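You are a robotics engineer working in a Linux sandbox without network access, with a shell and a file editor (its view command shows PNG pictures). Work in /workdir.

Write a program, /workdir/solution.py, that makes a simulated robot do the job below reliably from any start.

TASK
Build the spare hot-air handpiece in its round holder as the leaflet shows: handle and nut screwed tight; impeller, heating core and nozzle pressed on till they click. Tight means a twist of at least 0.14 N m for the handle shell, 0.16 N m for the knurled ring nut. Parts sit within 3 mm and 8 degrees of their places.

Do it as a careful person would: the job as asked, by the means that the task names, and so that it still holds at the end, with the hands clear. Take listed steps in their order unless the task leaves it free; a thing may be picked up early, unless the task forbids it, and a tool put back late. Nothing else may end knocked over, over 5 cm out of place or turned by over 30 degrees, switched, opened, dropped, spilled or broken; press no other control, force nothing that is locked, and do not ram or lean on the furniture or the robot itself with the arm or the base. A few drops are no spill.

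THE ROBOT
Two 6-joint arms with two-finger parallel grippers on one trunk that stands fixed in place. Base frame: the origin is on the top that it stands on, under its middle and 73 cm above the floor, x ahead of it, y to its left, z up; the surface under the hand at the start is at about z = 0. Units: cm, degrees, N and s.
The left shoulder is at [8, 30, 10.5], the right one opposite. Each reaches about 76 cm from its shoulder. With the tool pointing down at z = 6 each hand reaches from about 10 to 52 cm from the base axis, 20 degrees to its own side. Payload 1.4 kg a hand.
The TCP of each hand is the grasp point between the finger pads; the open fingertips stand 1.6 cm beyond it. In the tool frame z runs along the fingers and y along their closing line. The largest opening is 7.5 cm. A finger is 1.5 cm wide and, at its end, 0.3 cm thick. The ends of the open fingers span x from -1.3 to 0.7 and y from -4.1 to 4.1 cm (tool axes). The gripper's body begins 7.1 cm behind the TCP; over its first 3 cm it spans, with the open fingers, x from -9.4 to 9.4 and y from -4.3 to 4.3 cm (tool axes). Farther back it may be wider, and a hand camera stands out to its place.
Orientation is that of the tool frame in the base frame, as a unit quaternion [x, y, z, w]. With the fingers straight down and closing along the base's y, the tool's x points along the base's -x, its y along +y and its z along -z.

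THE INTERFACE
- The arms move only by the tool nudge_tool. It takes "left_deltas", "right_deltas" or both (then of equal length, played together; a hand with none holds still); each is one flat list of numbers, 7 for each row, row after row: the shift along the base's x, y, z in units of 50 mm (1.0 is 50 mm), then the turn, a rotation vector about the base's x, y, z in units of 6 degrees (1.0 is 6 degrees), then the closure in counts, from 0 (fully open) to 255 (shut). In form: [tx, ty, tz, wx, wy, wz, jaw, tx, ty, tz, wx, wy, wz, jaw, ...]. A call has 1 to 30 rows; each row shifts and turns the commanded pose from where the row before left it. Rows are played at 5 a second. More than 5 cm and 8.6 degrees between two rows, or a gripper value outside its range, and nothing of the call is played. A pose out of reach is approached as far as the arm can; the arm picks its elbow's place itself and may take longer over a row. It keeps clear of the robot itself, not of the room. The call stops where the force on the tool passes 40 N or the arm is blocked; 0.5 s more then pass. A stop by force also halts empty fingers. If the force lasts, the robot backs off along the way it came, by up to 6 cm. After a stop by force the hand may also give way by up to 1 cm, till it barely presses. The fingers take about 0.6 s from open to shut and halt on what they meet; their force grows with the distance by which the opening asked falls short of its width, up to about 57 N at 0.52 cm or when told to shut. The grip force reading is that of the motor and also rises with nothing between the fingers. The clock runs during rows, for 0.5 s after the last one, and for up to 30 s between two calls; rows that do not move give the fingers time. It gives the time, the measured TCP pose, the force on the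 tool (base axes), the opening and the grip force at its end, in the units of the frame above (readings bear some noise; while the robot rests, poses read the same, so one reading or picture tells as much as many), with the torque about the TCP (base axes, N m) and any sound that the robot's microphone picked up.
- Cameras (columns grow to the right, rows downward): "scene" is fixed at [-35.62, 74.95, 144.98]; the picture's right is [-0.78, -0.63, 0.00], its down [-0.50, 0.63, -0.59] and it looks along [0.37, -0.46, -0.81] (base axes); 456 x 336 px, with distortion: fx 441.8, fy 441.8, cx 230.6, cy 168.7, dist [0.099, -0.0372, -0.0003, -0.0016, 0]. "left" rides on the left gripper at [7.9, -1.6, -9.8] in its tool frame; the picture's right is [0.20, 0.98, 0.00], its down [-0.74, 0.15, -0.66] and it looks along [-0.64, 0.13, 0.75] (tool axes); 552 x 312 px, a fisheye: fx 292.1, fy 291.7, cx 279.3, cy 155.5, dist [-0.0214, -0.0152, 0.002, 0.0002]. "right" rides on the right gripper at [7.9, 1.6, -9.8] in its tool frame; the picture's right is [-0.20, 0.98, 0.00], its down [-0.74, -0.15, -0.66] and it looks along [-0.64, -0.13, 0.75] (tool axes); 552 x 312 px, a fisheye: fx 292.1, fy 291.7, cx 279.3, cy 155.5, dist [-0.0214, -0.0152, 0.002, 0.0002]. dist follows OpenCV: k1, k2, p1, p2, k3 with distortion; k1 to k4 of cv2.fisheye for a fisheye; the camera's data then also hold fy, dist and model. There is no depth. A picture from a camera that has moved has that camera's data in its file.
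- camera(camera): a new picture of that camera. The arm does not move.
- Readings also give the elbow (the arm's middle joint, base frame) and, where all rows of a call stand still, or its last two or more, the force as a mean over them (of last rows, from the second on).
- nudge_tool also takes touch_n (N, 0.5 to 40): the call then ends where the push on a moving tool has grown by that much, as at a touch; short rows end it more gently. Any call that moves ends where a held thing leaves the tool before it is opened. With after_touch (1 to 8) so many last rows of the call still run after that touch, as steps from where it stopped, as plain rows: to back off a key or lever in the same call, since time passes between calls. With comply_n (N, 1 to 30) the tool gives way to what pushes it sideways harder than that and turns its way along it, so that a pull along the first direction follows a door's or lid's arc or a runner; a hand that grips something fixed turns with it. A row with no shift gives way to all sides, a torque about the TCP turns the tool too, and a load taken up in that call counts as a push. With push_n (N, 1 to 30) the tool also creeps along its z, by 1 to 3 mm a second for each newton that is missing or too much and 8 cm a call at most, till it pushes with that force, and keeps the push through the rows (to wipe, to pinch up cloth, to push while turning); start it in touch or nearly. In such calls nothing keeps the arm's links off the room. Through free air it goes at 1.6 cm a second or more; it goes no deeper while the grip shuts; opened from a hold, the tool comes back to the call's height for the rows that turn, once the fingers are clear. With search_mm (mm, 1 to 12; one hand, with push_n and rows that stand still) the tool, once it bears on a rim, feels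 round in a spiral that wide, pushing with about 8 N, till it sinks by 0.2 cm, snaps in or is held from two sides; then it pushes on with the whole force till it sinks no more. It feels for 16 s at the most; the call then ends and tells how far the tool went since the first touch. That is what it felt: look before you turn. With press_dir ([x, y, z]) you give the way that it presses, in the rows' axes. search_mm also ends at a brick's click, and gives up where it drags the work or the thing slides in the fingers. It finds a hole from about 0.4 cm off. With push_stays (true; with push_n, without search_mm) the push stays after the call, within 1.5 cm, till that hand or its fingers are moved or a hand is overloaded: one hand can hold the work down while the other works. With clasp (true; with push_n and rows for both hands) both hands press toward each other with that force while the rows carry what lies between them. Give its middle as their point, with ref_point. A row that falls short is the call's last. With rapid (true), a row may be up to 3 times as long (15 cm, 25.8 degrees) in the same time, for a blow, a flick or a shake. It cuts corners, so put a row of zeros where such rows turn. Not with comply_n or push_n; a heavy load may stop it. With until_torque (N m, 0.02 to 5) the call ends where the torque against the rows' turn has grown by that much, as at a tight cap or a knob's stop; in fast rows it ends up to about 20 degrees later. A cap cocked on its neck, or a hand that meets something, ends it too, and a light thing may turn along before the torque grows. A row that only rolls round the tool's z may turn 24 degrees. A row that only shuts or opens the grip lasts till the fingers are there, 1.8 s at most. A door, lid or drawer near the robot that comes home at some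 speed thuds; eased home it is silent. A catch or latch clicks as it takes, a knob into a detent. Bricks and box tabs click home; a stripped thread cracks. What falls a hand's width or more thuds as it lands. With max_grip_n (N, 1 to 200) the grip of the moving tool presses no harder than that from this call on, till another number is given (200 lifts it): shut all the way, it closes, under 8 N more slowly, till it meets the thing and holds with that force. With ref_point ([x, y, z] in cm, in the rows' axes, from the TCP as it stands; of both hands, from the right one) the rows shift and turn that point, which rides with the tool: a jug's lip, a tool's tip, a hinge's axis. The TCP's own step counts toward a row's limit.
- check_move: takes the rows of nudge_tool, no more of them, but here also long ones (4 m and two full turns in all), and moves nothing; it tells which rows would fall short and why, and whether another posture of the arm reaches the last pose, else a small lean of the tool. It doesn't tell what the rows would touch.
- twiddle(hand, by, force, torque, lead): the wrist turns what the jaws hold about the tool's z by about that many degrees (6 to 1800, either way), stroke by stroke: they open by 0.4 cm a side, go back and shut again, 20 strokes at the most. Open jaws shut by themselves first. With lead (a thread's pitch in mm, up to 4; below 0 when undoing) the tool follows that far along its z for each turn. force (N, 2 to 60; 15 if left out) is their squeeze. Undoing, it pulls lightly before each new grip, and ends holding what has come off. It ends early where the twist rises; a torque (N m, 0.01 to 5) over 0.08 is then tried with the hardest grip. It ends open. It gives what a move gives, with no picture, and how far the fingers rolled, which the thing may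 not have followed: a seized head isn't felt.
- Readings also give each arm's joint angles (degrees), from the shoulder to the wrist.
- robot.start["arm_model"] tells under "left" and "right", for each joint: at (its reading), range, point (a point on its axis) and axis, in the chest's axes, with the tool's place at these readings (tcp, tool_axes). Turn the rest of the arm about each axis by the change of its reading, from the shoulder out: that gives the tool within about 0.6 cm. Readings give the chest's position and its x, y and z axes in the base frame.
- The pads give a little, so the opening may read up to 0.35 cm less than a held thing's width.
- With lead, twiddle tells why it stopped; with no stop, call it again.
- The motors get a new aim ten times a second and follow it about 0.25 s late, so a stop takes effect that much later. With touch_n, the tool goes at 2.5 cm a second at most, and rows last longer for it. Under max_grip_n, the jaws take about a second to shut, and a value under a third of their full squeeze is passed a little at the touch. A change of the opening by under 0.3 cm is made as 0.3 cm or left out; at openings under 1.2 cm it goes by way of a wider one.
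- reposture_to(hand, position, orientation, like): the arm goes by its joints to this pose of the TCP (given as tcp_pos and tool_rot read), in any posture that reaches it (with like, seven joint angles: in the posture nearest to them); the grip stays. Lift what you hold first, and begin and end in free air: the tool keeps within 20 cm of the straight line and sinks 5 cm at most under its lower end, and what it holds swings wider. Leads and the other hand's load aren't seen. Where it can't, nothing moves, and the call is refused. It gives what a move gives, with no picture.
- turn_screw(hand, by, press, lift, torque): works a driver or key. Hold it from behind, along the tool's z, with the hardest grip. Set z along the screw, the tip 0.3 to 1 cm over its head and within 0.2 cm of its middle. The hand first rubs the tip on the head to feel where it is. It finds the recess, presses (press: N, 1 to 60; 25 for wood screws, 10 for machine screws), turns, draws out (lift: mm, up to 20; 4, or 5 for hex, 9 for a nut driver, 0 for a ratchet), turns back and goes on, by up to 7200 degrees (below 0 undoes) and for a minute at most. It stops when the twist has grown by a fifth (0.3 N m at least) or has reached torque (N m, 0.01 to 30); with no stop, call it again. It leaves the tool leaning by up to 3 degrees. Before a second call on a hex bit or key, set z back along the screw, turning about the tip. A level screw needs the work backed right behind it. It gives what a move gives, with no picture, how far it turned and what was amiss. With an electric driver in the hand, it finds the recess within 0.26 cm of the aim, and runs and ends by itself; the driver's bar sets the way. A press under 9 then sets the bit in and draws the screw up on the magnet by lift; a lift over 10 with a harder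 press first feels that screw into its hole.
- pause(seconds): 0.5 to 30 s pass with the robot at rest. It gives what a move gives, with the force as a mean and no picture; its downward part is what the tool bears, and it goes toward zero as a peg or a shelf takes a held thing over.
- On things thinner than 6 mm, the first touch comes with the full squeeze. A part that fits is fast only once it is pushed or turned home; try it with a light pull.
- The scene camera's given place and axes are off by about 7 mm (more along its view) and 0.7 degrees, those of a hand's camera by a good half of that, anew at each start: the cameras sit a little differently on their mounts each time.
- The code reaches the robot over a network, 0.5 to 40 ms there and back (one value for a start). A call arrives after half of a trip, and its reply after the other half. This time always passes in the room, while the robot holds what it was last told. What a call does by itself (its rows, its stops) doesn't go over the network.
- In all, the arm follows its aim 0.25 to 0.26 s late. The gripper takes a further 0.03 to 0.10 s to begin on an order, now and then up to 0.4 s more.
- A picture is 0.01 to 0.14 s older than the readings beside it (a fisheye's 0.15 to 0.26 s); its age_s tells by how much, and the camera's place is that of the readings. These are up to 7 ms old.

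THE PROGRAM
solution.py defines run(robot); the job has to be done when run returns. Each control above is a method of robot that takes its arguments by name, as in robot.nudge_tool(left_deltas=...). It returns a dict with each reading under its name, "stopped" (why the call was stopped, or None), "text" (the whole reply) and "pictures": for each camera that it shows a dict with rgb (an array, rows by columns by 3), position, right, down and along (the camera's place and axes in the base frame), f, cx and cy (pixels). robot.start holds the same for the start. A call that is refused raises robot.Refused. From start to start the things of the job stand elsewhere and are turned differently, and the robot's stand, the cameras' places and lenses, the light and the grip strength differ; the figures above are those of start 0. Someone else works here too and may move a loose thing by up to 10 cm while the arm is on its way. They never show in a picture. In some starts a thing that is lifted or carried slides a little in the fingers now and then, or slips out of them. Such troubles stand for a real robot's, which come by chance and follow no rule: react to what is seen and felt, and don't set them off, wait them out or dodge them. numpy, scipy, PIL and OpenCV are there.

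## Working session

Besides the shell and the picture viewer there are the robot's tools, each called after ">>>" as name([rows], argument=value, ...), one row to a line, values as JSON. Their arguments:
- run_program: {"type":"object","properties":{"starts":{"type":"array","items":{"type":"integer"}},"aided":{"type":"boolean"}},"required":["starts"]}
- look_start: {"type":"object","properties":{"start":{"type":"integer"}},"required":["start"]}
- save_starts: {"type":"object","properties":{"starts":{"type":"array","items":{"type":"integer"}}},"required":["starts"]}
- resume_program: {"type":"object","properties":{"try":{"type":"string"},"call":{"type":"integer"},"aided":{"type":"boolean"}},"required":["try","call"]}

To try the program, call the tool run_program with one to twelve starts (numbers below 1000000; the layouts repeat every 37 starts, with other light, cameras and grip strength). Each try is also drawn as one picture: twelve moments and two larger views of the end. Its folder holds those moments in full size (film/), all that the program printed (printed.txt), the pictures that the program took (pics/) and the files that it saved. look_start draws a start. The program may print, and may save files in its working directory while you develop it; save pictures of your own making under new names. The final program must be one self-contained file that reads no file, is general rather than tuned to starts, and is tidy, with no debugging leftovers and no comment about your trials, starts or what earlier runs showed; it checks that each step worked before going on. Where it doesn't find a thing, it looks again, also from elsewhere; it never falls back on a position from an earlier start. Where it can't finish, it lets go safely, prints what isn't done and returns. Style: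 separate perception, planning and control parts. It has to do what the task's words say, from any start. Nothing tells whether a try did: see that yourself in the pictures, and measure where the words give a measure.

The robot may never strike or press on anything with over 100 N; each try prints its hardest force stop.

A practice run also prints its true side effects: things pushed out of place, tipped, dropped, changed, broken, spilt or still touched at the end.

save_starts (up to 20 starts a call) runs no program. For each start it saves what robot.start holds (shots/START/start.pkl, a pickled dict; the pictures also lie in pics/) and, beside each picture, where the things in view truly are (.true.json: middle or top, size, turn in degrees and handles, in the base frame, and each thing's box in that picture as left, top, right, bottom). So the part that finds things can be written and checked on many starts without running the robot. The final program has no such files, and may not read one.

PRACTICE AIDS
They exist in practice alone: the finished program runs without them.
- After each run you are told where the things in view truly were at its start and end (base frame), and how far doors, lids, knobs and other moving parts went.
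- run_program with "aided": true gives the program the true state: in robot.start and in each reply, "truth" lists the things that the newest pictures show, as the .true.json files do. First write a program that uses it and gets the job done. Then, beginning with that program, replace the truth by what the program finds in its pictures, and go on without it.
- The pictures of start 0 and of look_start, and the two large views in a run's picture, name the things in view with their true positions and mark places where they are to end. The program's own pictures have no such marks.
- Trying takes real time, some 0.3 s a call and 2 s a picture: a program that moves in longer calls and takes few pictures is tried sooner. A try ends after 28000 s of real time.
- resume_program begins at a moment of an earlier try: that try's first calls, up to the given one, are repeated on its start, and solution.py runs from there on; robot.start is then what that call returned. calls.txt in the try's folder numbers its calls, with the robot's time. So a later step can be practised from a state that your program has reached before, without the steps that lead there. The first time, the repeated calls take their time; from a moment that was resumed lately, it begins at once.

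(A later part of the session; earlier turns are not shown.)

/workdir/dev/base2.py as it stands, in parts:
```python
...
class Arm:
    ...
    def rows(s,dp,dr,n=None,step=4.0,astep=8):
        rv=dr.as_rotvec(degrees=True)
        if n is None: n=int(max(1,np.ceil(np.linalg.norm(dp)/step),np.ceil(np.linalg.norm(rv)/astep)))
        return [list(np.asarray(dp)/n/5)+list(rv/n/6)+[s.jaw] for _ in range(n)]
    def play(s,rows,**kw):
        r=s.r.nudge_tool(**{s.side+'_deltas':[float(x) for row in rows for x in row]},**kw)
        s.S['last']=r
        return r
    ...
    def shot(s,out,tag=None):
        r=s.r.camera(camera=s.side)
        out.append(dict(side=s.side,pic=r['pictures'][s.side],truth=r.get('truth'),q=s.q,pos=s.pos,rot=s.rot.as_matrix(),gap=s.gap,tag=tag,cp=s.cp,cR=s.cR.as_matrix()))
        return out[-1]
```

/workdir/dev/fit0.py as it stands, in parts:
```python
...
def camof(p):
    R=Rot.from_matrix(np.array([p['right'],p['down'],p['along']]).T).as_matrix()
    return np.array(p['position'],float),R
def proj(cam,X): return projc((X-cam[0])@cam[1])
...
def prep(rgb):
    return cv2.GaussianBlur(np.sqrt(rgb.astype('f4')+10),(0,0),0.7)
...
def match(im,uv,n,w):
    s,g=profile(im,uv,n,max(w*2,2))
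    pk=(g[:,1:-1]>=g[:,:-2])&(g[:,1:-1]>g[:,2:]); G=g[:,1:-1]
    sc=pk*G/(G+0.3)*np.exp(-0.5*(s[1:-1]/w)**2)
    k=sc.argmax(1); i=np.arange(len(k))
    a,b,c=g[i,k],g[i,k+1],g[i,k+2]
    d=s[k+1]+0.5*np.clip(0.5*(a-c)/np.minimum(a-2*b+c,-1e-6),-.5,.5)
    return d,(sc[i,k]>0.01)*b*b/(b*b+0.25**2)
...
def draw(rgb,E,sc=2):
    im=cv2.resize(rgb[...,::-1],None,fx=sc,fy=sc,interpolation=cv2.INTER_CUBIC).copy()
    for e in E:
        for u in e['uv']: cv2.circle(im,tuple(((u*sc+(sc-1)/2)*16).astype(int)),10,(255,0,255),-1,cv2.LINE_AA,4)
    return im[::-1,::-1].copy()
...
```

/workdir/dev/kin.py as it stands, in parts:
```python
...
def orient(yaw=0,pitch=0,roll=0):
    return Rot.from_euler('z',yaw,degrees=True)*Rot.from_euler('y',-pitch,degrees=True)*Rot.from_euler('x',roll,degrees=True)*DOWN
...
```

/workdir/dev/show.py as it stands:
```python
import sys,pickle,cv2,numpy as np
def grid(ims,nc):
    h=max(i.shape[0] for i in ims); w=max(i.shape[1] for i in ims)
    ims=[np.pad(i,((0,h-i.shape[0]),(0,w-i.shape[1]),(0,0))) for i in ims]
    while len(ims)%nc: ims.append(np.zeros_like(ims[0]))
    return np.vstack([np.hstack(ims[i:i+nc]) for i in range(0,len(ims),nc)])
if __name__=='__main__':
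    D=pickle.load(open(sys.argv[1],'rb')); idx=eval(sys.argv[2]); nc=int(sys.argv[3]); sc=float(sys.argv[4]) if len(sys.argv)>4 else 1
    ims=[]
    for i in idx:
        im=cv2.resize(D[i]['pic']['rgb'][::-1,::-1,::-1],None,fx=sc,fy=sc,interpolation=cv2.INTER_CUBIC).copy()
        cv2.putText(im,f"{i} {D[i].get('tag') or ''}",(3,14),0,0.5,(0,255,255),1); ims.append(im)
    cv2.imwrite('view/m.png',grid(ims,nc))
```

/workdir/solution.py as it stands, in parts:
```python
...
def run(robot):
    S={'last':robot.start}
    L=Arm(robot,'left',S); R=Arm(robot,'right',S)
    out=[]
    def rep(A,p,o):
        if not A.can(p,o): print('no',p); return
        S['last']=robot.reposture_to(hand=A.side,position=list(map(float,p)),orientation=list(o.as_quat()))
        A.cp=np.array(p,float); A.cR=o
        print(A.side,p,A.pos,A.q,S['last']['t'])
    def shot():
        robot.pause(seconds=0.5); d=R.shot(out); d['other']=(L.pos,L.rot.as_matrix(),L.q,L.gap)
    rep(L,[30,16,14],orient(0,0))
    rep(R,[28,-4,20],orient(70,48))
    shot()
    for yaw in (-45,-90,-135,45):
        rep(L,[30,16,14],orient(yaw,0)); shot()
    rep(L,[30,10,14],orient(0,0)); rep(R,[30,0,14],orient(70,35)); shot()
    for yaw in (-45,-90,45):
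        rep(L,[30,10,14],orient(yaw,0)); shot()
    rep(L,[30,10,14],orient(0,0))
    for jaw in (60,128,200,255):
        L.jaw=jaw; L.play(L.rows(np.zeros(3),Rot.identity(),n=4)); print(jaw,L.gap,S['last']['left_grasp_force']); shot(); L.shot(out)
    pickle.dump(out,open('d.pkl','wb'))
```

View /workdir/view/a.png

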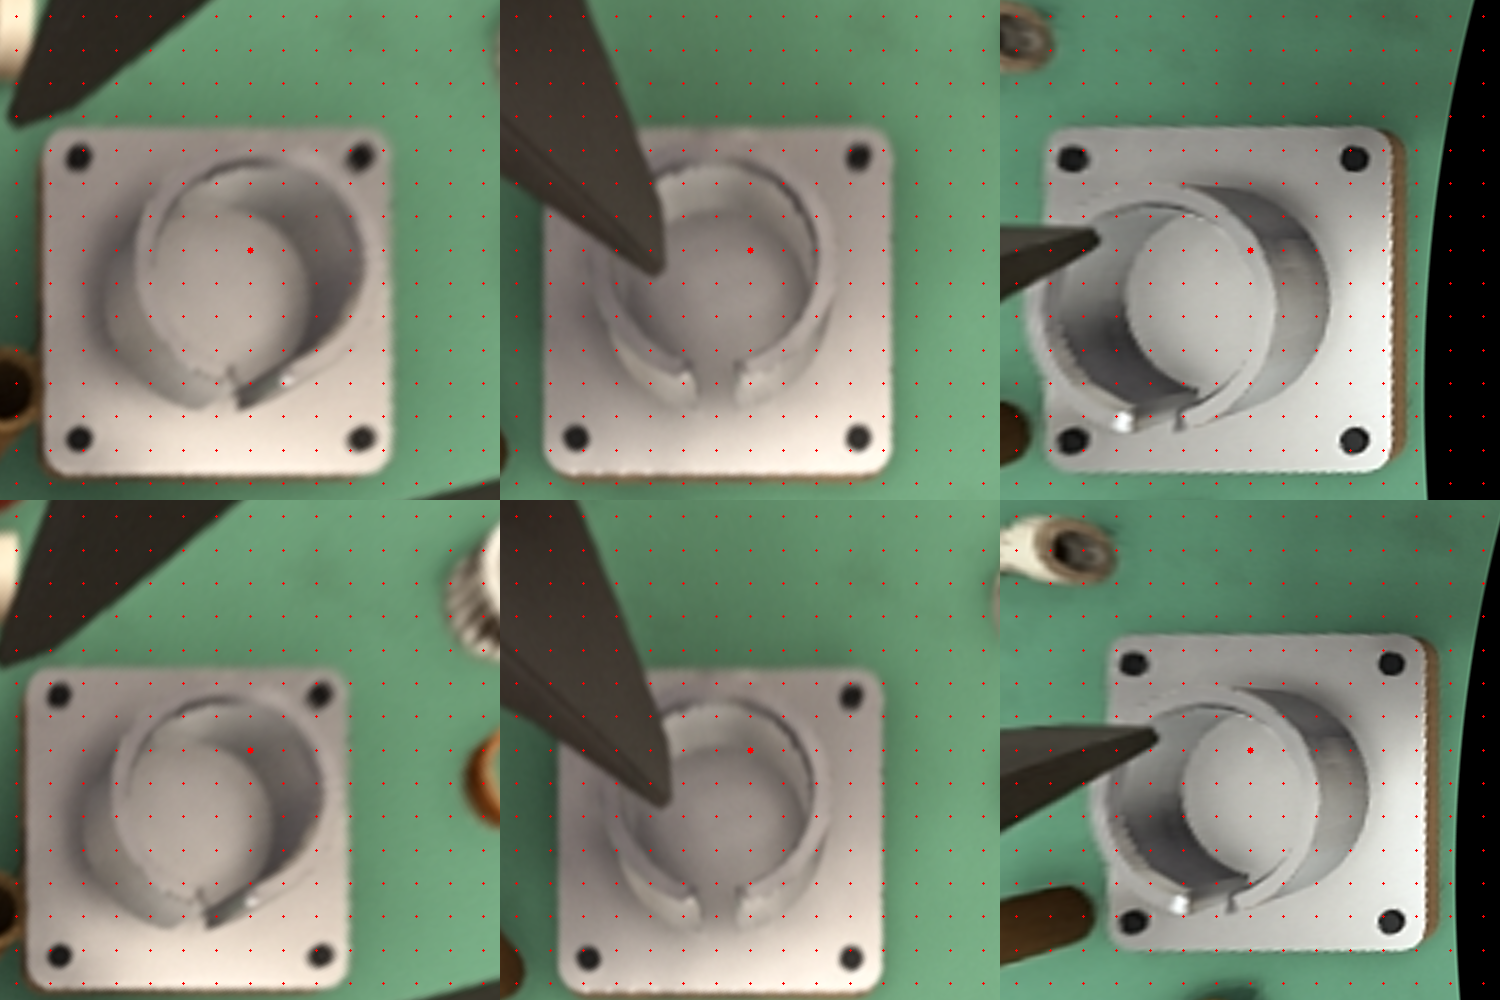

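>>> run_program(starts=[1], aided=true)

```text
start 1: the program crashed; ended at 15 s after 21 calls; force stops 0; side effects: none; picture: runs/008_start1/film.png
truly, at the start (base frame, cm): blower drum middle [22.8, -4.5, 2.0], turned -167.0 degrees; blower motor middle [20.3, 18.9, 2.6], turned 133.0 degrees; yellow damper ring middle [35.9, 35.8, 1.4], turned -161.0 degrees; blue grip sleeve middle [39.1, 26.5, 2.5], turned 19.0 degrees; red trim ring middle [46.1, 10.6, 0.6], turned -169.0 degrees; mica sleeve middle [28.7, 11.5, 2.5], turned 84.0 degrees; steel barrel middle [34.4, -15.0, 3.7], turned -25.0 degrees; orange insulating ring middle [34.9, -7.2, 0.4], turned -152.0 degrees; perforated heat guard middle [12.8, -12.2, 1.6], turned 102.0 degrees; white impeller middle [40.9, -7.0, 0.7], turned -80.0 degrees; handle shell middle [20.6, 8.2, 2.3], turned -29.0 degrees; ceramic heating core middle [40.9, 13.0, 0.9], turned 89.0 degrees; knurled ring nut middle [42.1, -16.1, 1.4], turned 54.0 degrees; brass nozzle middle [20.9, -18.0, 1.1], turned 23.0 degrees; scrap tray middle [26.5, -36.5, 0.9], turned -90.0 degrees; leaflet middle [49.4, -47.0, 13.3], turned -90.0 degrees
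truly, at the end (base frame, cm): blower drum middle [22.8, -4.5, 2.0], turned -167.0 degrees; blower motor middle [20.3, 18.9, 2.6], turned 133.0 degrees; yellow damper ring middle [35.9, 35.8, 1.4], turned -161.0 degrees; blue grip sleeve middle [39.1, 26.5, 2.5], turned 19.0 degrees; red trim ring middle [46.1, 10.6, 0.6], turned -169.0 degrees; mica sleeve middle [28.7, 11.5, 2.5], turned 84.0 degrees; steel barrel middle [34.4, -15.0, 3.7], turned -25.0 degrees; orange insulating ring middle [34.9, -7.2, 0.4], turned -152.0 degrees; white impeller middle [40.9, -7.0, 0.7], turned -80.0 degrees; handle shell middle [20.6, 8.2, 2.3], turned -29.0 degrees; ceramic heating core middle [40.9, 13.0, 0.9], turned 89.0 degrees; knurled ring nut middle [42.1, -16.1, 1.4], turned 54.0 degrees; leaflet middle [61.1, 2.4, 13.3], turned -87.0 degrees; scrap tray middle [26.5, -36.5, 0.9], turned -90.0 degrees
left [30, 16, 14] [30.04 15.96 13.92] [26.  10.1 90.4 79.8 89.6 26.2] 1.0
right [28, -4, 20] [28.3  -3.96 20.05] [ 42.1 -14.1 109.5  40.2  70.  -19.1] 2.2
left [30, 16, 14] [29.85 16.07 13.99] [ 32.1  10.4  89.8  79.9  89.9 -12.3] 4.2
left [30, 16, 14] [30.13 16.02 13.91] [ 37.2   7.3  93.7  79.5  90.  -52. ] 6.2
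left [30, 16, 14] [30.14 16.01 13.99] [ 39.1   0.1 101.1  79.1  90.  -95.5] 8.2
left [30, 16, 14] [29.85 15.99 14.  ] [22.   4.2 96.9 79.  90.  66.7] 10.9
left [30, 10, 14] [30.01 10.15 14.09] [34.8 16.4 82.1 81.4 89.9 35.4] 12.8
right [30, 0, 14] [29.99 -0.14 13.98] [ 47.7   3.1 102.   41.8  77.  -18.4] 13.8
Traceback (most recent call last):
  File "solution.py", line 93, in run
    rep(L,[30,10,14],orient(yaw,0)); shot()
    ~~~^^^^^^^^^^^^^^^^^^^^^^^^^^^^
  File "solution.py", line 81, in rep
    S['last']=robot.reposture_to(hand=A.side,position=list(map(float,p)),orientation=list(o.as_quat()))
              ~~~~~~~~~~~~~~~~~~^^^^^^^^^^^^^^^^^^^^^^^^^^^^^^^^^^^^^^^^^^^^^^^^^^^^^^^^^^^^^^^^^^^^^^^
Refused: it found no way there; nothing moved
```

```bash
cd /workdir; python3 - <<'E'
import sys; sys.path.insert(0,'dev')
from show import *
import glob
fs=sorted(glob.glob('runs/008_start1/pics/*right.png'))[1:]
ims=[(255*(cv2.resize(cv2.imread(f)[::-1,::-1],None,fx=1.6,fy=1.6,interpolation=cv2.INTER_CUBIC)/255.)**0.6).astype('u1') for f in fs]
cv2.imwrite('view/m.png',grid(ims,2))
E
```

```text
(no output)
```

View /workdir/view/m.png

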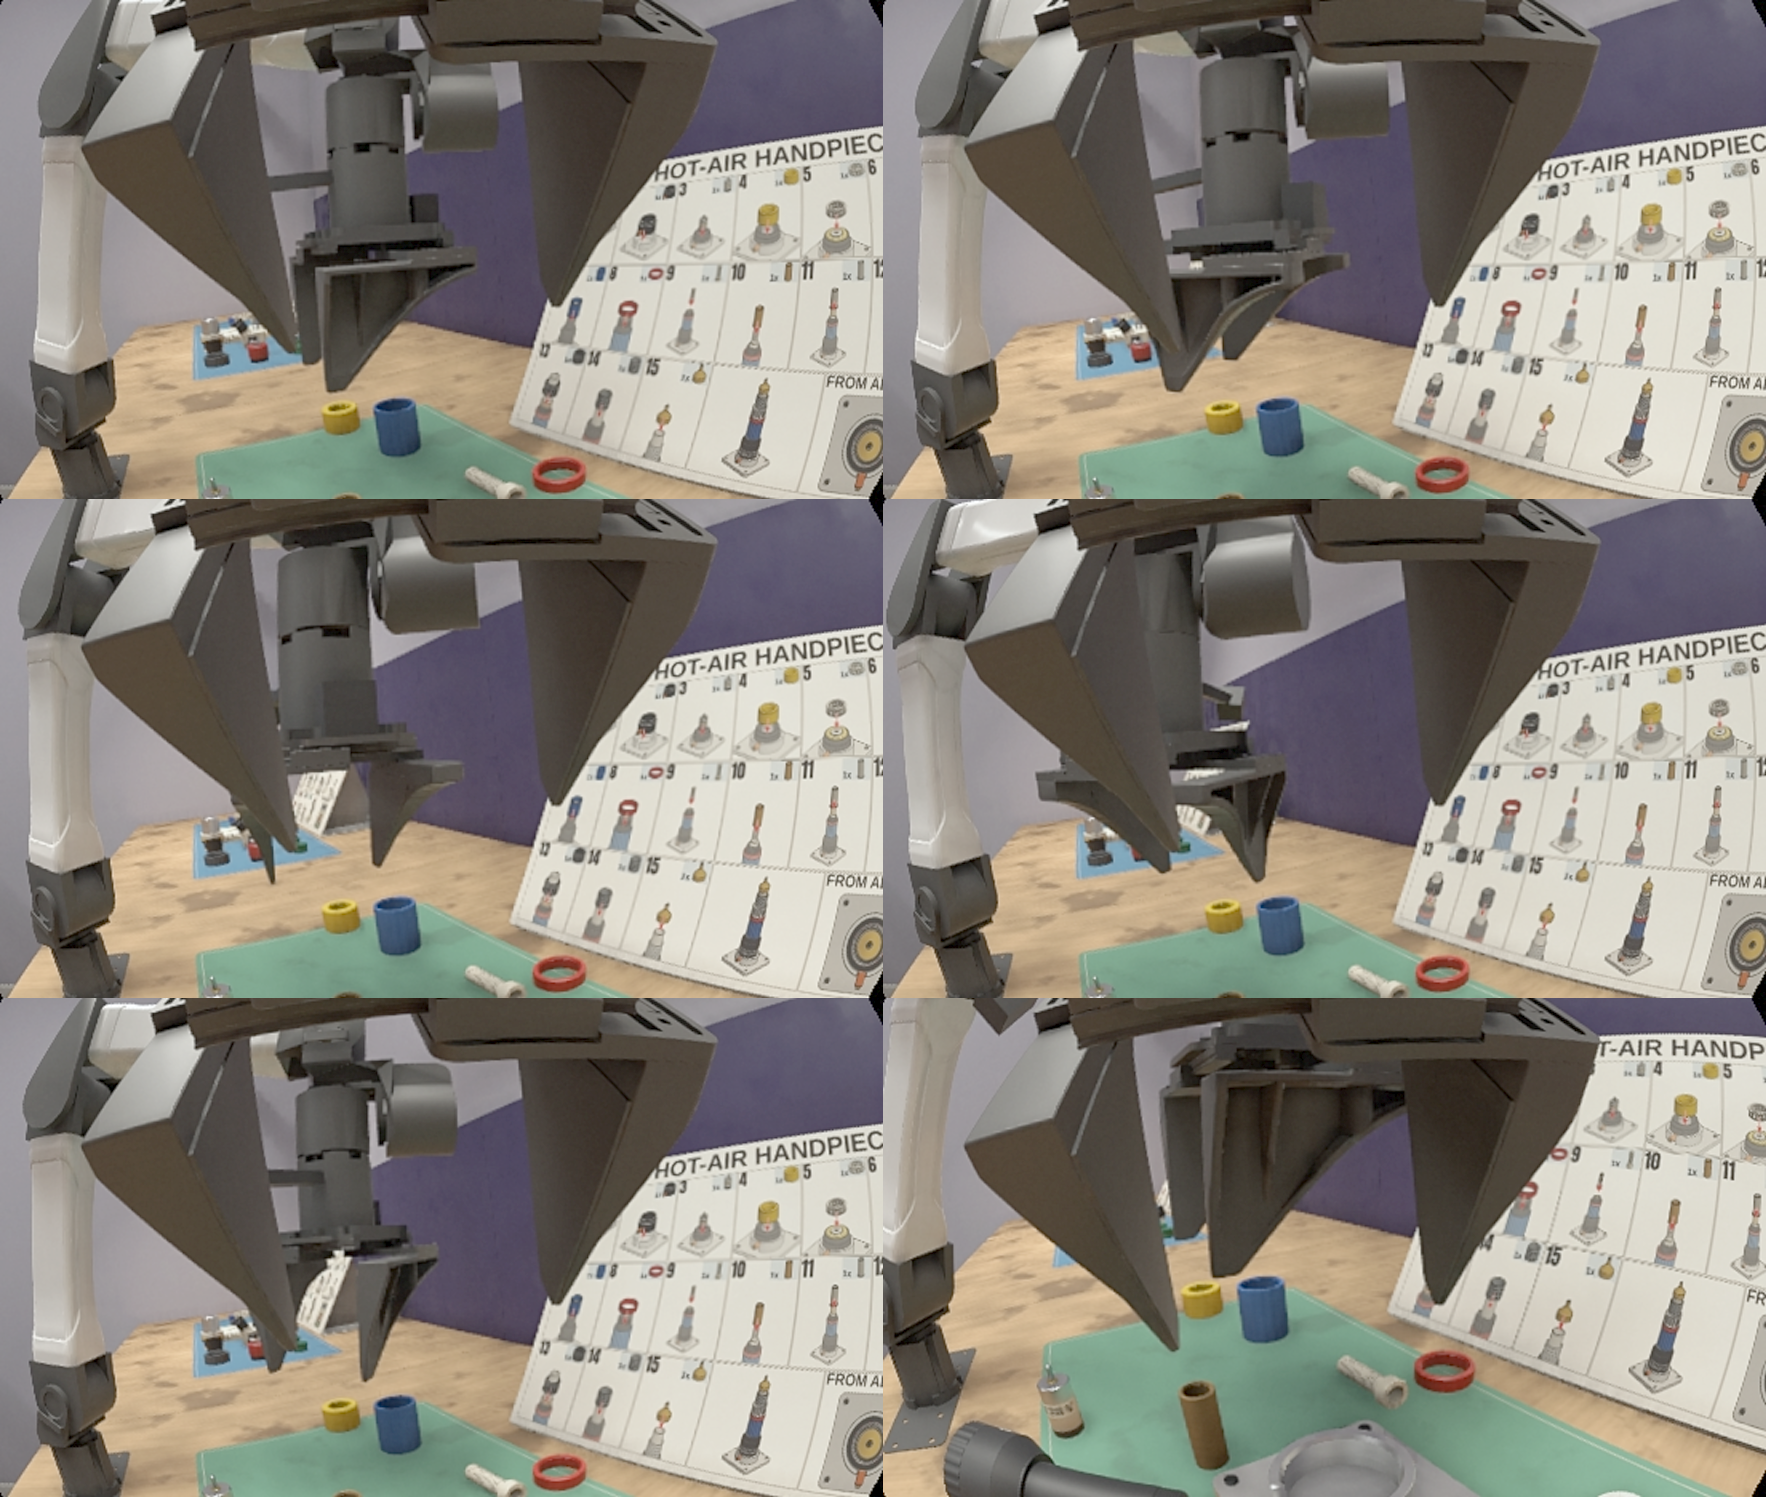

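View /workdir/runs/008_start1/film.png

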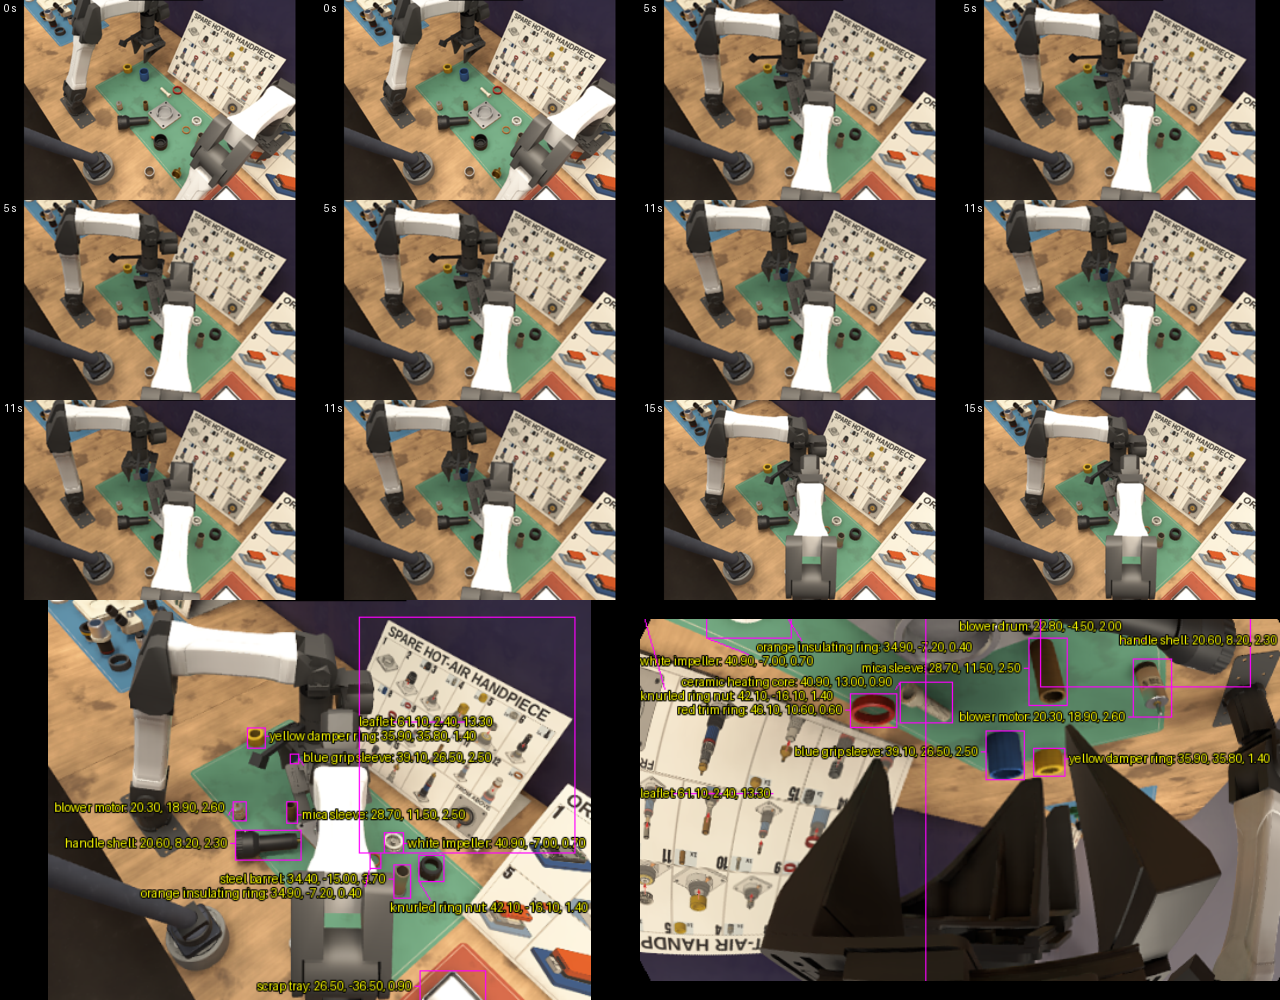

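```bash
cd /workdir; cat > dev/e1.py <<'E'
def run(robot):
    S={'last':robot.start}
    L=Arm(robot,'left',S); R=Arm(robot,'right',S)
    out=[]
    def rep(A,p,o):
        S['last']=robot.reposture_to(hand=A.side,position=list(map(float,p)),orientation=list(o.as_quat()))
        A.cp=np.array(p,float); A.cR=o
    for A,sg in ((L,1),(R,-1)):
        rep(A,[24,30*sg,15],orient(0,0))
        for jaw in (0,85,170,255):
            A.jaw=jaw; A.play(A.rows(np.zeros(3),Rot.identity(),n=4)); print(jaw,A.gap,S['last'][A.side+'_grasp_force'],end='; '); A.shot(out)
    pickle.dump(out,open('d.pkl','wb'))
E
cat dev/kin.py dev/base2.py dev/e1.py > solution.py
```

```text
(no output)
```

>>> run_program(starts=[0,3,5,12])

```text
start 0: the program ran to its end; ended at 14 s after 18 calls; force stops 0; side effects: none; picture: runs/009_start0/film.png
truly, at the start (base frame, cm): blower drum middle [13.0, 15.9, 2.0], turned 21.0 degrees; blower motor middle [29.8, 1.2, 2.6], turned -61.0 degrees; yellow damper ring middle [24.5, 24.3, 1.4], turned -28.0 degrees; blue grip sleeve middle [21.4, 15.4, 2.5], turned -143.0 degrees; red trim ring middle [36.3, 26.1, 0.6], turned -143.0 degrees; mica sleeve middle [19.6, -37.4, 2.5], turned -176.0 degrees; steel barrel middle [20.9, -7.7, 3.7], turned 54.0 degrees; orange insulating ring middle [25.5, -13.9, 0.4], turned -173.0 degrees; perforated heat guard middle [44.6, -15.0, 1.6], turned -43.0 degrees; white impeller middle [40.2, 18.6, 0.7], turned 34.0 degrees; handle shell middle [40.7, -2.6, 2.3], turned -96.0 degrees; ceramic heating core middle [20.0, -1.5, 0.9], turned 19.0 degrees; knurled ring nut middle [36.8, -19.7, 1.4], turned -105.0 degrees; brass nozzle middle [16.8, -18.9, 1.1], turned 75.0 degrees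; scrap tray middle [26.5, -46.5, 0.9], turned -90.0 degrees; leaflet middle [49.4, -57.0, 13.3], turned -90.0 degrees
truly, at the end (base frame, cm): blower drum middle [13.0, 15.9, 2.0], turned 21.0 degrees; blower motor middle [29.8, 1.2, 2.6], turned -61.0 degrees; yellow damper ring middle [24.5, 24.3, 1.4], turned -28.0 degrees; blue grip sleeve middle [21.4, 15.4, 2.5], turned -143.0 degrees; red trim ring middle [36.3, 26.1, 0.6], turned -143.0 degrees; mica sleeve middle [19.6, -37.4, 2.5], turned -176.0 degrees; steel barrel middle [20.9, -7.7, 3.7], turned 54.0 degrees; orange insulating ring middle [25.5, -13.9, 0.4], turned -173.0 degrees; perforated heat guard middle [44.6, -15.0, 1.6], turned -43.0 degrees; white impeller middle [40.2, 18.6, 0.7], turned 34.0 degrees; handle shell middle [40.7, -2.6, 2.3], turned -96.0 degrees; ceramic heating core middle [20.0, -1.5, 0.9], turned 19.0 degrees; knurled ring nut middle [36.8, -19.7, 1.4], turned -105.0 degrees; brass nozzle middle [16.8, -18.9, 1.1], turned 75.0 degrees; scrap tray middle [26.5, -46.5, 0.9], turned -90.0 degrees; new blue charging board middle [23.0, -57.5, 1.8], turned -90.0 degrees
0 7.5 0.0; 85 5.0 0.0; 170 2.5 0.1; 255 0.0 44.0; 0 7.5 0.0; 85 5.0 0.1; 170 2.5 0.1; 255 0.0 43.7;

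start 3: the program ran to its end; ended at 14 s after 18 calls; force stops 0; side effects: none; picture: runs/009_start3/film.png
truly, at the start (base frame, cm): blower drum middle [32.8, 39.2, 2.0], turned 34.0 degrees; blower motor middle [31.3, 23.6, 2.6], turned -134.0 degrees; yellow damper ring middle [24.1, 12.4, 1.4], turned 128.0 degrees; blue grip sleeve middle [40.5, 20.4, 2.5], turned 6.0 degrees; red trim ring middle [16.0, 28.4, 0.6], turned 155.0 degrees; mica sleeve middle [23.4, -17.3, 2.5], turned -113.0 degrees; steel barrel middle [23.8, -0.8, 3.7], turned -62.0 degrees; orange insulating ring middle [35.6, -4.6, 0.4], turned 98.0 degrees; perforated heat guard middle [22.4, 21.1, 1.6], turned -135.0 degrees; white impeller middle [38.5, 48.4, 0.7], turned 85.0 degrees; handle shell middle [17.8, 38.9, 2.3], turned -152.0 degrees; ceramic heating core middle [34.5, 1.9, 0.9], turned 1.0 degrees; knurled ring nut middle [38.3, 6.7, 1.4], turned -84.0 degrees; brass nozzle middle [13.6, -7.4, 1.1], turned 123.0 degrees; leaflet middle [49.4, -37.0, 13.3], turned -90.0 degrees; scrap tray middle [26.5, -26.5, 0.9], turned -90.0 degrees
truly, at the end (base frame, cm): blower drum middle [32.8, 39.2, 2.0], turned 34.0 degrees; blower motor middle [31.3, 23.6, 2.6], turned -134.0 degrees; yellow damper ring middle [24.1, 12.4, 1.4], turned 128.0 degrees; blue grip sleeve middle [40.5, 20.4, 2.5], turned 6.0 degrees; red trim ring middle [16.0, 28.4, 0.6], turned 155.0 degrees; mica sleeve middle [23.4, -17.3, 2.5], turned -113.0 degrees; steel barrel middle [23.8, -0.8, 3.7], turned -62.0 degrees; orange insulating ring middle [35.6, -4.6, 0.4], turned 98.0 degrees; perforated heat guard middle [22.4, 21.1, 1.6], turned -135.0 degrees; white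 impeller middle [38.5, 48.4, 0.7], turned 85.0 degrees; handle shell middle [17.8, 38.9, 2.3], turned -152.0 degrees; ceramic heating core middle [34.5, 1.9, 0.9], turned 1.0 degrees; knurled ring nut middle [38.3, 6.7, 1.4], turned -84.0 degrees; brass nozzle middle [13.6, -7.4, 1.1], turned 123.0 degrees; scrap tray middle [26.5, -26.5, 0.9], turned -90.0 degrees; new blue charging board middle [23.0, -37.5, 1.8], turned -90.0 degrees
0 7.51 0.1; 85 4.99 0.0; 170 2.49 0.1; 255 0.0 40.9; 0 7.51 0.1; 85 4.99 0.0; 170 2.49 0.0; 255 0.0 41.7;

start 5: the program ran to its end; ended at 14 s after 18 calls; force stops 0; side effects: none; picture: runs/009_start5/film.png
truly, at the start (base frame, cm): blower drum middle [58.9, 30.3, 2.0], turned 138.0 degrees; blower motor middle [23.6, 34.4, 2.6], turned 151.0 degrees; yellow damper ring middle [21.2, -1.2, 1.4], turned 39.0 degrees; blue grip sleeve middle [43.0, 28.6, 2.5], turned 50.0 degrees; red trim ring middle [31.6, -9.7, 0.6], turned -94.0 degrees; mica sleeve middle [41.8, -11.1, 2.5], turned -69.0 degrees; steel barrel middle [20.4, -25.4, 3.7], turned 91.0 degrees; orange insulating ring middle [34.7, -15.9, 0.4], turned -127.0 degrees; perforated heat guard middle [19.6, 14.4, 1.6], turned -166.0 degrees; white impeller middle [42.3, 8.3, 0.7], turned -28.0 degrees; handle shell middle [28.0, 21.2, 2.3], turned -86.0 degrees; ceramic heating core middle [24.2, -18.9, 0.9], turned -168.0 degrees; knurled ring nut middle [23.9, -10.0, 1.4], turned 152.0 degrees; brass nozzle middle [35.4, -24.1, 1.1], turned -5.0 degrees; scrap tray middle [26.5, -36.5, 0.9], turned -90.0 degrees; leaflet middle [49.4, -47.0, 13.3], turned -90.0 degrees
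truly, at the end (base frame, cm): blower drum middle [58.9, 30.3, 2.0], turned 138.0 degrees; blower motor middle [23.6, 34.4, 2.6], turned 151.0 degrees; yellow damper ring middle [21.2, -1.2, 1.4], turned 39.0 degrees; blue grip sleeve middle [43.0, 28.6, 2.5], turned 50.0 degrees; red trim ring middle [31.6, -9.7, 0.6], turned -94.0 degrees; mica sleeve middle [41.8, -11.1, 2.5], turned -69.0 degrees; steel barrel middle [20.4, -25.4, 3.7], turned 91.0 degrees; orange insulating ring middle [34.7, -15.9, 0.4], turned -127.0 degrees; perforated heat guard middle [19.6, 14.4, 1.6], turned -166.0 degrees; white impeller middle [42.3, 8.3, 0.7], turned -28.0 degrees; handle shell middle [28.0, 21.2, 2.3], turned -86.0 degrees; ceramic heating core middle [24.2, -18.9, 0.9], turned -168.0 degrees; knurled ring nut middle [23.9, -10.0, 1.4], turned 152.0 degrees; brass nozzle middle [35.4, -24.1, 1.1], turned -5.0 degrees; scrap tray middle [26.5, -36.5, 0.9], turned -90.0 degrees; new blue charging board middle [23.0, -47.5, 1.8], turned -90.0 degrees
0 7.5 0.1; 85 5.0 0.0; 170 2.5 0.1; 255 0.0 42.7; 0 7.5 0.1; 85 5.0 0.0; 170 2.5 0.0; 255 0.0 43.4;

start 12: the program ran to its end; ended at 14 s after 18 calls; force stops 0; side effects: none; picture: runs/009_start12/film.png
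truly, at the start (base frame, cm): blower drum middle [33.1, 23.8, 2.0], turned 96.0 degrees; blower motor middle [15.6, 19.4, 2.6], turned 133.0 degrees; yellow damper ring middle [40.0, 13.3, 1.4], turned -10.0 degrees; blue grip sleeve middle [26.0, 12.8, 2.5], turned 58.0 degrees; red trim ring middle [32.6, 40.0, 0.6], turned 11.0 degrees; mica sleeve middle [43.0, 7.1, 2.5], turned 176.0 degrees; steel barrel middle [10.1, -15.8, 3.7], turned -138.0 degrees; orange insulating ring middle [42.7, 20.0, 0.4], turned -1.0 degrees; perforated heat guard middle [28.0, -3.3, 1.6], turned 73.0 degrees; white impeller middle [52.3, 32.4, 0.7], turned 121.0 degrees; handle shell middle [13.2, 8.6, 2.3], turned -16.0 degrees; ceramic heating core middle [16.5, -31.9, 0.9], turned -178.0 degrees; knurled ring nut middle [25.6, 2.7, 1.4], turned -2.0 degrees; brass nozzle middle [40.9, -13.3, 1.1], turned -42.0 degrees; scrap tray middle [26.5, -36.5, 0.9], turned -90.0 degrees; leaflet middle [49.4, -47.0, 13.3], turned -90.0 degrees
truly, at the end (base frame, cm): blower drum middle [33.1, 23.8, 2.0], turned 96.0 degrees; blower motor middle [15.6, 19.4, 2.6], turned 133.0 degrees; yellow damper ring middle [40.0, 13.3, 1.4], turned -10.0 degrees; blue grip sleeve middle [26.0, 12.8, 2.5], turned 58.0 degrees; red trim ring middle [32.6, 40.0, 0.6], turned 11.0 degrees; mica sleeve middle [43.0, 7.1, 2.5], turned 176.0 degrees; steel barrel middle [10.1, -15.8, 3.7], turned -138.0 degrees; orange insulating ring middle [42.7, 20.0, 0.4], turned -1.0 degrees; perforated heat guard middle [28.0, -3.3, 1.6], turned 73.0 degrees; white impeller middle [52.3, 32.4, 0.7], turned 121.0 degrees; handle shell middle [13.2, 8.6, 2.3], turned -16.0 degrees; ceramic heating core middle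 [16.5, -31.9, 0.9], turned -178.0 degrees; knurled ring nut middle [25.6, 2.7, 1.4], turned -2.0 degrees; brass nozzle middle [40.9, -13.3, 1.1], turned -42.0 degrees; scrap tray middle [26.5, -36.5, 0.9], turned -90.0 degrees; new blue charging board middle [23.0, -47.5, 1.8], turned -90.0 degrees
0 7.5 0.1; 85 4.99 0.0; 170 2.5 0.0; 255 0.0 40.6; 0 7.5 0.0; 85 4.99 0.1; 170 2.5 0.0; 255 0.0 40.4;
```

```bash
cd /workdir; ls runs; python3 - <<'E'
import sys; sys.path.insert(0,'dev')
from show import *
import glob
D=pickle.load(open(glob.glob('runs/*_start12/d.pkl')[0],'rb'))
ims=[]
for i in (0,2,4,7):
    im=(255*(cv2.resize(D[i]['pic']['rgb'][60:,60:500,::-1],None,fx=2,fy=2,interpolation=cv2.INTER_CUBIC)/255.)**0.55).astype('u1').copy()
    for u in range(100,500,50):
        for v in range(100,312,50):
            cv2.circle(im,((u-60)*2,(v-60)*2),2,(0,0,255),-1)
    ims.append(im)
cv2.imwrite('view/m.png',grid(ims,2))
E
```

```text
002_start1
003_start1
004_start1
006_start1
007_start38
008_start1
009_start0
009_start12
009_start3
009_start5
```

View /workdir/view/m.png

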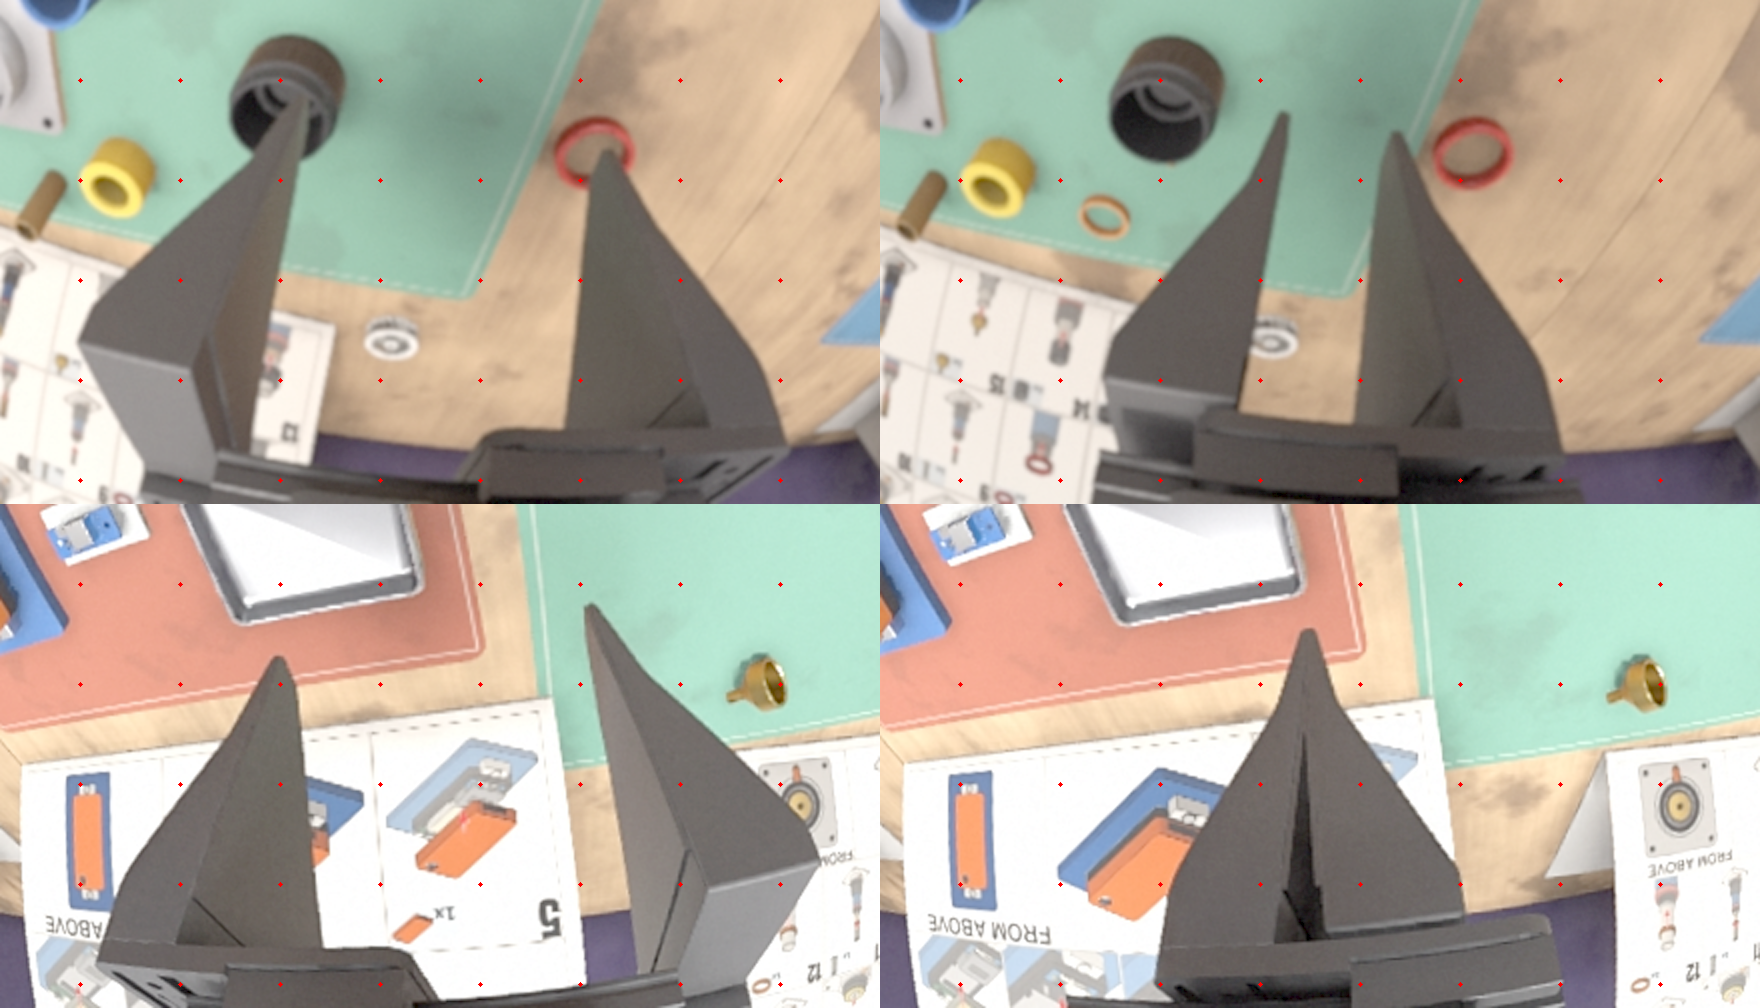

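```bash
cd /workdir; cat > dev/fing.py <<'E'
import sys; sys.path.insert(0,'dev')
from fit0 import *; from show import grid
import glob
# nominal mounts, averaged
Ms={'left':[],'right':[]}
views=[]
for f in sorted(glob.glob('shots/*/start.pkl')):
    st=pickle.load(open(f,'rb'))
    for s in Ms:
        c=camof(st['pictures'][s]); R=Rot.from_quat(st[s+'_tool_rot']).as_matrix()
        Ms[s].append((R.T@(c[0]-st[s+'_tcp_pos']),R.T@c[1]))
        views.append(dict(id=(int(f.split('/')[1]),s),side=s,gap=7.5,rgb=st['pictures'][s]['rgb']))
for f in glob.glob('runs/009*/d.pkl'):
    for d in pickle.load(open(f,'rb')): views.append(dict(id=(int(f.split('start')[1].split('/')[0]),d['side']),side=d['side'],gap=d['gap'],rgb=d['pic']['rgb']))
M={s:(np.mean([m[0] for m in v],0),Rot.from_matrix([m[1] for m in v]).mean().as_matrix()) for s,v in Ms.items()}
np.set_printoptions(precision=4)
print(M, np.std([m[0] for m in Ms['left']],0))
np.set_printoptions(precision=2)
def P(p,sg,gap): p=np.atleast_2d(p); return np.c_[p[:,0],sg*(p[:,1]+gap/2),p[:,2]]
obs={'tip':[('left',-1,7.5,212.5,108.5),('left',1,7.5,363.5,135),('left',-1,2.5,262.5,116.5),('left',1,2.5,318.5,126),('right',-1,7.5,199.5,136.5),('right',1,7.5,355,110),('right',1,0,274,122.5)],
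'knee':[('left',-1,7.5,187.5,142.5),('left',-1,2.5,246,151),('right',1,7.5,382,148),('right',1,0,288,160),('right',-1,0,260,161)],
'outer':[('left',-1,7.5,107.5,212.5),('left',1,7.5,442.5,245),('left',-1,2.5,177.5,230),('left',1,2.5,392.5,250),('right',-1,7.5,120,247),('right',-1,0,207,253)],
'corner':[('left',-1,7.5,100,230),('left',-1,2.5,172.5,249),('right',1,7.5,470,238),('right',1,0,352,266)],
'innear':[('left',-1,7.5,162.5,227.5),('right',1,7.5,405,230),('right',1,0,278,252)],
'farknee':[('left',1,7.5,355,152.5),('left',1,2.5,311,142.5),('right',-1,7.5,207.5,153)],
}
if __name__=='__main__':
  for n,o in obs.items():
    s=least_squares(lambda p:np.ravel([proj(M[a],P(p,sg,g))[0]-[u,v] for a,sg,g,u,v in o]),np.array([0,0.5,0.])); print(n,s.x,s.fun.std())
E
python3 dev/fing.py
```

```text
{'left': (array([ 7.8666, -1.6431, -9.8111]), array([[ 0.203 , -0.7386, -0.6428],
       [ 0.9792,  0.1528,  0.1336],
       [-0.0005, -0.6565,  0.7543]])), 'right': (array([ 7.8612,  1.6439, -9.8152]), array([[-0.203 , -0.7388, -0.6427],
       [ 0.9792, -0.1528, -0.1337],
       [ 0.0006, -0.6564,  0.7544]]))} [0.0334 0.0321 0.0152]
tip [ 1.04 -0.2   0.46] 3.5619823062320846
knee [ 0.36  0.35 -1.23] 4.415938368906546
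outer [ 1.04  1.83 -5.49] 4.300927246846308
corner [ 0.15  2.1  -5.86] 4.124863225242106
innear [ 0.37  0.04 -5.28] 2.720775461727994
farknee [-1.4   0.75  2.36] 1.3521434548845788
```

```bash
cd /workdir; cat > dev/fing2.py <<'E'
import sys; sys.path.insert(0,'dev')
from fing import *
names=list(obs)
def mcam(s,x): return M[s][0]+x[:3],Rot.from_rotvec(x[3:],degrees=True).as_matrix()@M[s][1]
def res(x):
    c={'left':mcam('left',x[:6]),'right':mcam('right',x[6:12])}; V=x[12:].reshape(-1,3)
    r=[proj(c[a],P(V[i],sg,g))[0]-[u,v] for i,n in enumerate(names) for a,sg,g,u,v in obs[n]]
    return np.r_[np.ravel(r),x[:3]/.25,x[3:6]/.25,x[6:9]/.25,x[9:12]/.25,(V[0]-[0.5,0.1,1.6])*5]
s=least_squares(res,np.r_[np.zeros(12),np.tile([0,.5,0],len(names))],loss='soft_l1')
print(s.x[:12]); print(dict(zip(names,s.x[12:].reshape(-1,3)))); print(s.fun.std())
x=s.x; c=mcam('left',x[:6])
def onplane(c,uv,axis,val):
    return least_squares(lambda p:np.r_[proj(c,p[None])[0]-uv,(p[axis]-val)*100],np.array([0,0,-2.])).x
print(onplane(c,[343.5,274],1,3.75),onplane(c,[355,152.5],1,3.75),onplane(c,[297.5,270],1,1.25),onplane(c,[185,285],1,-3.75))
E
python3 dev/fing2.py | tail -5
```

```text
       [ 0.0006, -0.6564,  0.7544]]))} [0.0334 0.0321 0.0152]
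[ 0.02 -0.39 -0.03  0.18  0.08  0.12  0.07  0.17  0.21  0.24 -0.04 -0.14]
{'tip': array([0.44, 0.02, 1.51]), 'knee': array([ 0.28,  0.57, -0.98]), 'outer': array([ 0.1 ,  2.44, -4.86]), 'corner': array([ 0.38,  2.34, -5.85]), 'innear': array([ 0.64,  0.27, -5.3 ]), 'farknee': array([-0.92,  0.15,  1.83])}
1.4896363617126407
[-4.45  3.75 -3.57] [-0.76  3.75  1.51] [-4.    1.25 -3.71] [-4.6  -3.75 -4.92]
```

```bash
cd /workdir; cat > dev/fing3.py <<'E'
import sys; sys.path.insert(0,'dev')
from fing import *
from scipy.sparse import lil_matrix
V0=np.array([(0.45,0.25,1.6),(0.45,0.6,-1.0),(0.45,2.3,-4.9),(-0.6,0,1.6),(-4.5,0,-3.7),(0.45,0,1.6),(0.55,0.25,-5.3)])
def mcam(s,x): return M[s][0]+x[:3],Rot.from_rotvec(x[3:],degrees=True).as_matrix()@M[s][1]
def segs(v,cam):
    out=[]
    for sg in(1,-1):
        inward=v['gap']/2-sg*cam[0][1]
        L=[(0,1,10,.05,.9),(1,2,14,.1,.9)]
        if inward>0.5 and v['gap']>2: L+=[(3,4,20,.03,.8),(5,3,4,.2,.8)]
        if v['gap']>2 : L+=[(5,6,16,.1,.9)] if inward<-0.2 else []
        L+=[(5,0,1,.5,.5)]
        for a,b,n,f0,f1 in L:
            for f in np.linspace(f0,f1,n): out.append((sg,a,b,f))
    return np.array(out)
def fp(V,S,gap):
    a=V[S[:,1].astype(int)];b=V[S[:,2].astype(int)]; p=a+(b-a)*S[:,3:4]; t=b-a
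    return np.c_[p[:,0],S[:,0]*(p[:,1]+gap/2),p[:,2]],np.c_[t[:,0],S[:,0]*t[:,1],t[:,2]]
ids=sorted({v['id'] for v in views}); X={i:np.zeros(6) for i in ids}; V=V0.copy()
for v in views: v['im']=prep(v['rgb'])
def meas(v,w):
    c=mcam(v['side'],X[v['id']]); S=segs(v,c); p,t=fp(V,S,v['gap']); uv=proj(c,p); t=proj(c,p+1e-3*t)-uv; t/=np.linalg.norm(t,axis=1)[:,None]; n=np.c_[-t[:,1],t[:,0]]
    d,wt=match(v['im'],uv,n,w); return S,uv,n,d,np.sqrt(wt)
for it,w in enumerate((10,8,6,4,3,3,2,2,1.5,1.5,1.2,1.2,1.2)):
    for v in views: v['m']=meas(v,w)
    nv=V.size; H=np.zeros((nv+6*len(ids),)*2); g=np.zeros(len(H)); al=[]
    for v in views:
        S,uv,n,d,wt=v['m']; k=nv+6*ids.index(v['id'])
        f=lambda y:((proj(mcam(v['side'],X[v['id']]+y[nv:]),fp(V+y[:nv].reshape(-1,3),S,v['gap'])[0])-uv)*n).sum(1)
        J=np.array([f(1e-4*e)/1e-4 for e in np.eye(nv+6)]).T
        W=wt**2/(1+(d/(w*.5))**2); ix=np.r_[0:nv,k:k+6]
        H[np.ix_(ix,ix)]+=J.T@(W[:,None]*J)/4; g[ix]+=J.T@(W*d)/4; al.append(d[wt>.7])
    pw=np.r_[np.full(nv,1/.3**2 if it>2 else 1e6),np.full(6*len(ids),1/.25**2)]; cur=np.r_[(V-V0).ravel(),np.ravel([X[i] for i in ids])]
    for j in (2,5,8,14,20): pw[j]=1e4   # fix along-edge slides
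    pw[2]=1/.3**2
    dx=np.linalg.solve(H+np.diag(pw),g-pw*cur); V+=dx[:nv].reshape(-1,3)
    for j,i in enumerate(ids): X[i]+=dx[nv+6*j:nv+6*j+6]
print(np.median(np.abs(np.concatenate(al)))); np.set_printoptions(precision=3); print(V)
for s in M:
    A=np.array([X[i] for i in ids if i[1]==s]); print(s,A.mean(0),A.std(0))
print(X[(1,'left')],X[(1,'right')],X[(38,'left')],X[(38,'right')])
ims=[]
for v in views[-8:-4]+views[3:5]:
    im=draw((255*(v['rgb']/255)**.6).astype('u1'),[dict(uv=meas(v,1)[1])],2)[::-1,::-1][150:,150:1000]; ims.append(im)
cv2.imwrite('view/m.png',grid(ims,2))
E
python3 dev/fing3.py | tail -11
```

```text
0.23241399228572845
[[ 0.661  0.214  1.599]
 [ 0.595  0.715 -1.005]
 [ 0.684  2.227 -4.9  ]
 [-0.668 -0.025  1.508]
 [-5.17   0.194 -3.699]
 [ 0.543 -0.03   1.549]
 [ 0.515  0.296 -5.3  ]]
left [-0.008  0.045  0.095 -0.024  0.013  0.007] [0.312 0.199 0.286 0.094 0.066 0.06 ]
right [ 0.011  0.027  0.009 -0.02  -0.002 -0.003] [0.26  0.18  0.296 0.085 0.054 0.066]
[-0.119 -0.046  0.403 -0.007  0.062  0.043] [ 0.025 -0.005 -0.714  0.028 -0.121  0.024] [-0.37   0.199  0.1    0.006 -0.053 -0.054] [-0.526 -0.066  0.178 -0.031 -0.056 -0.004]
```

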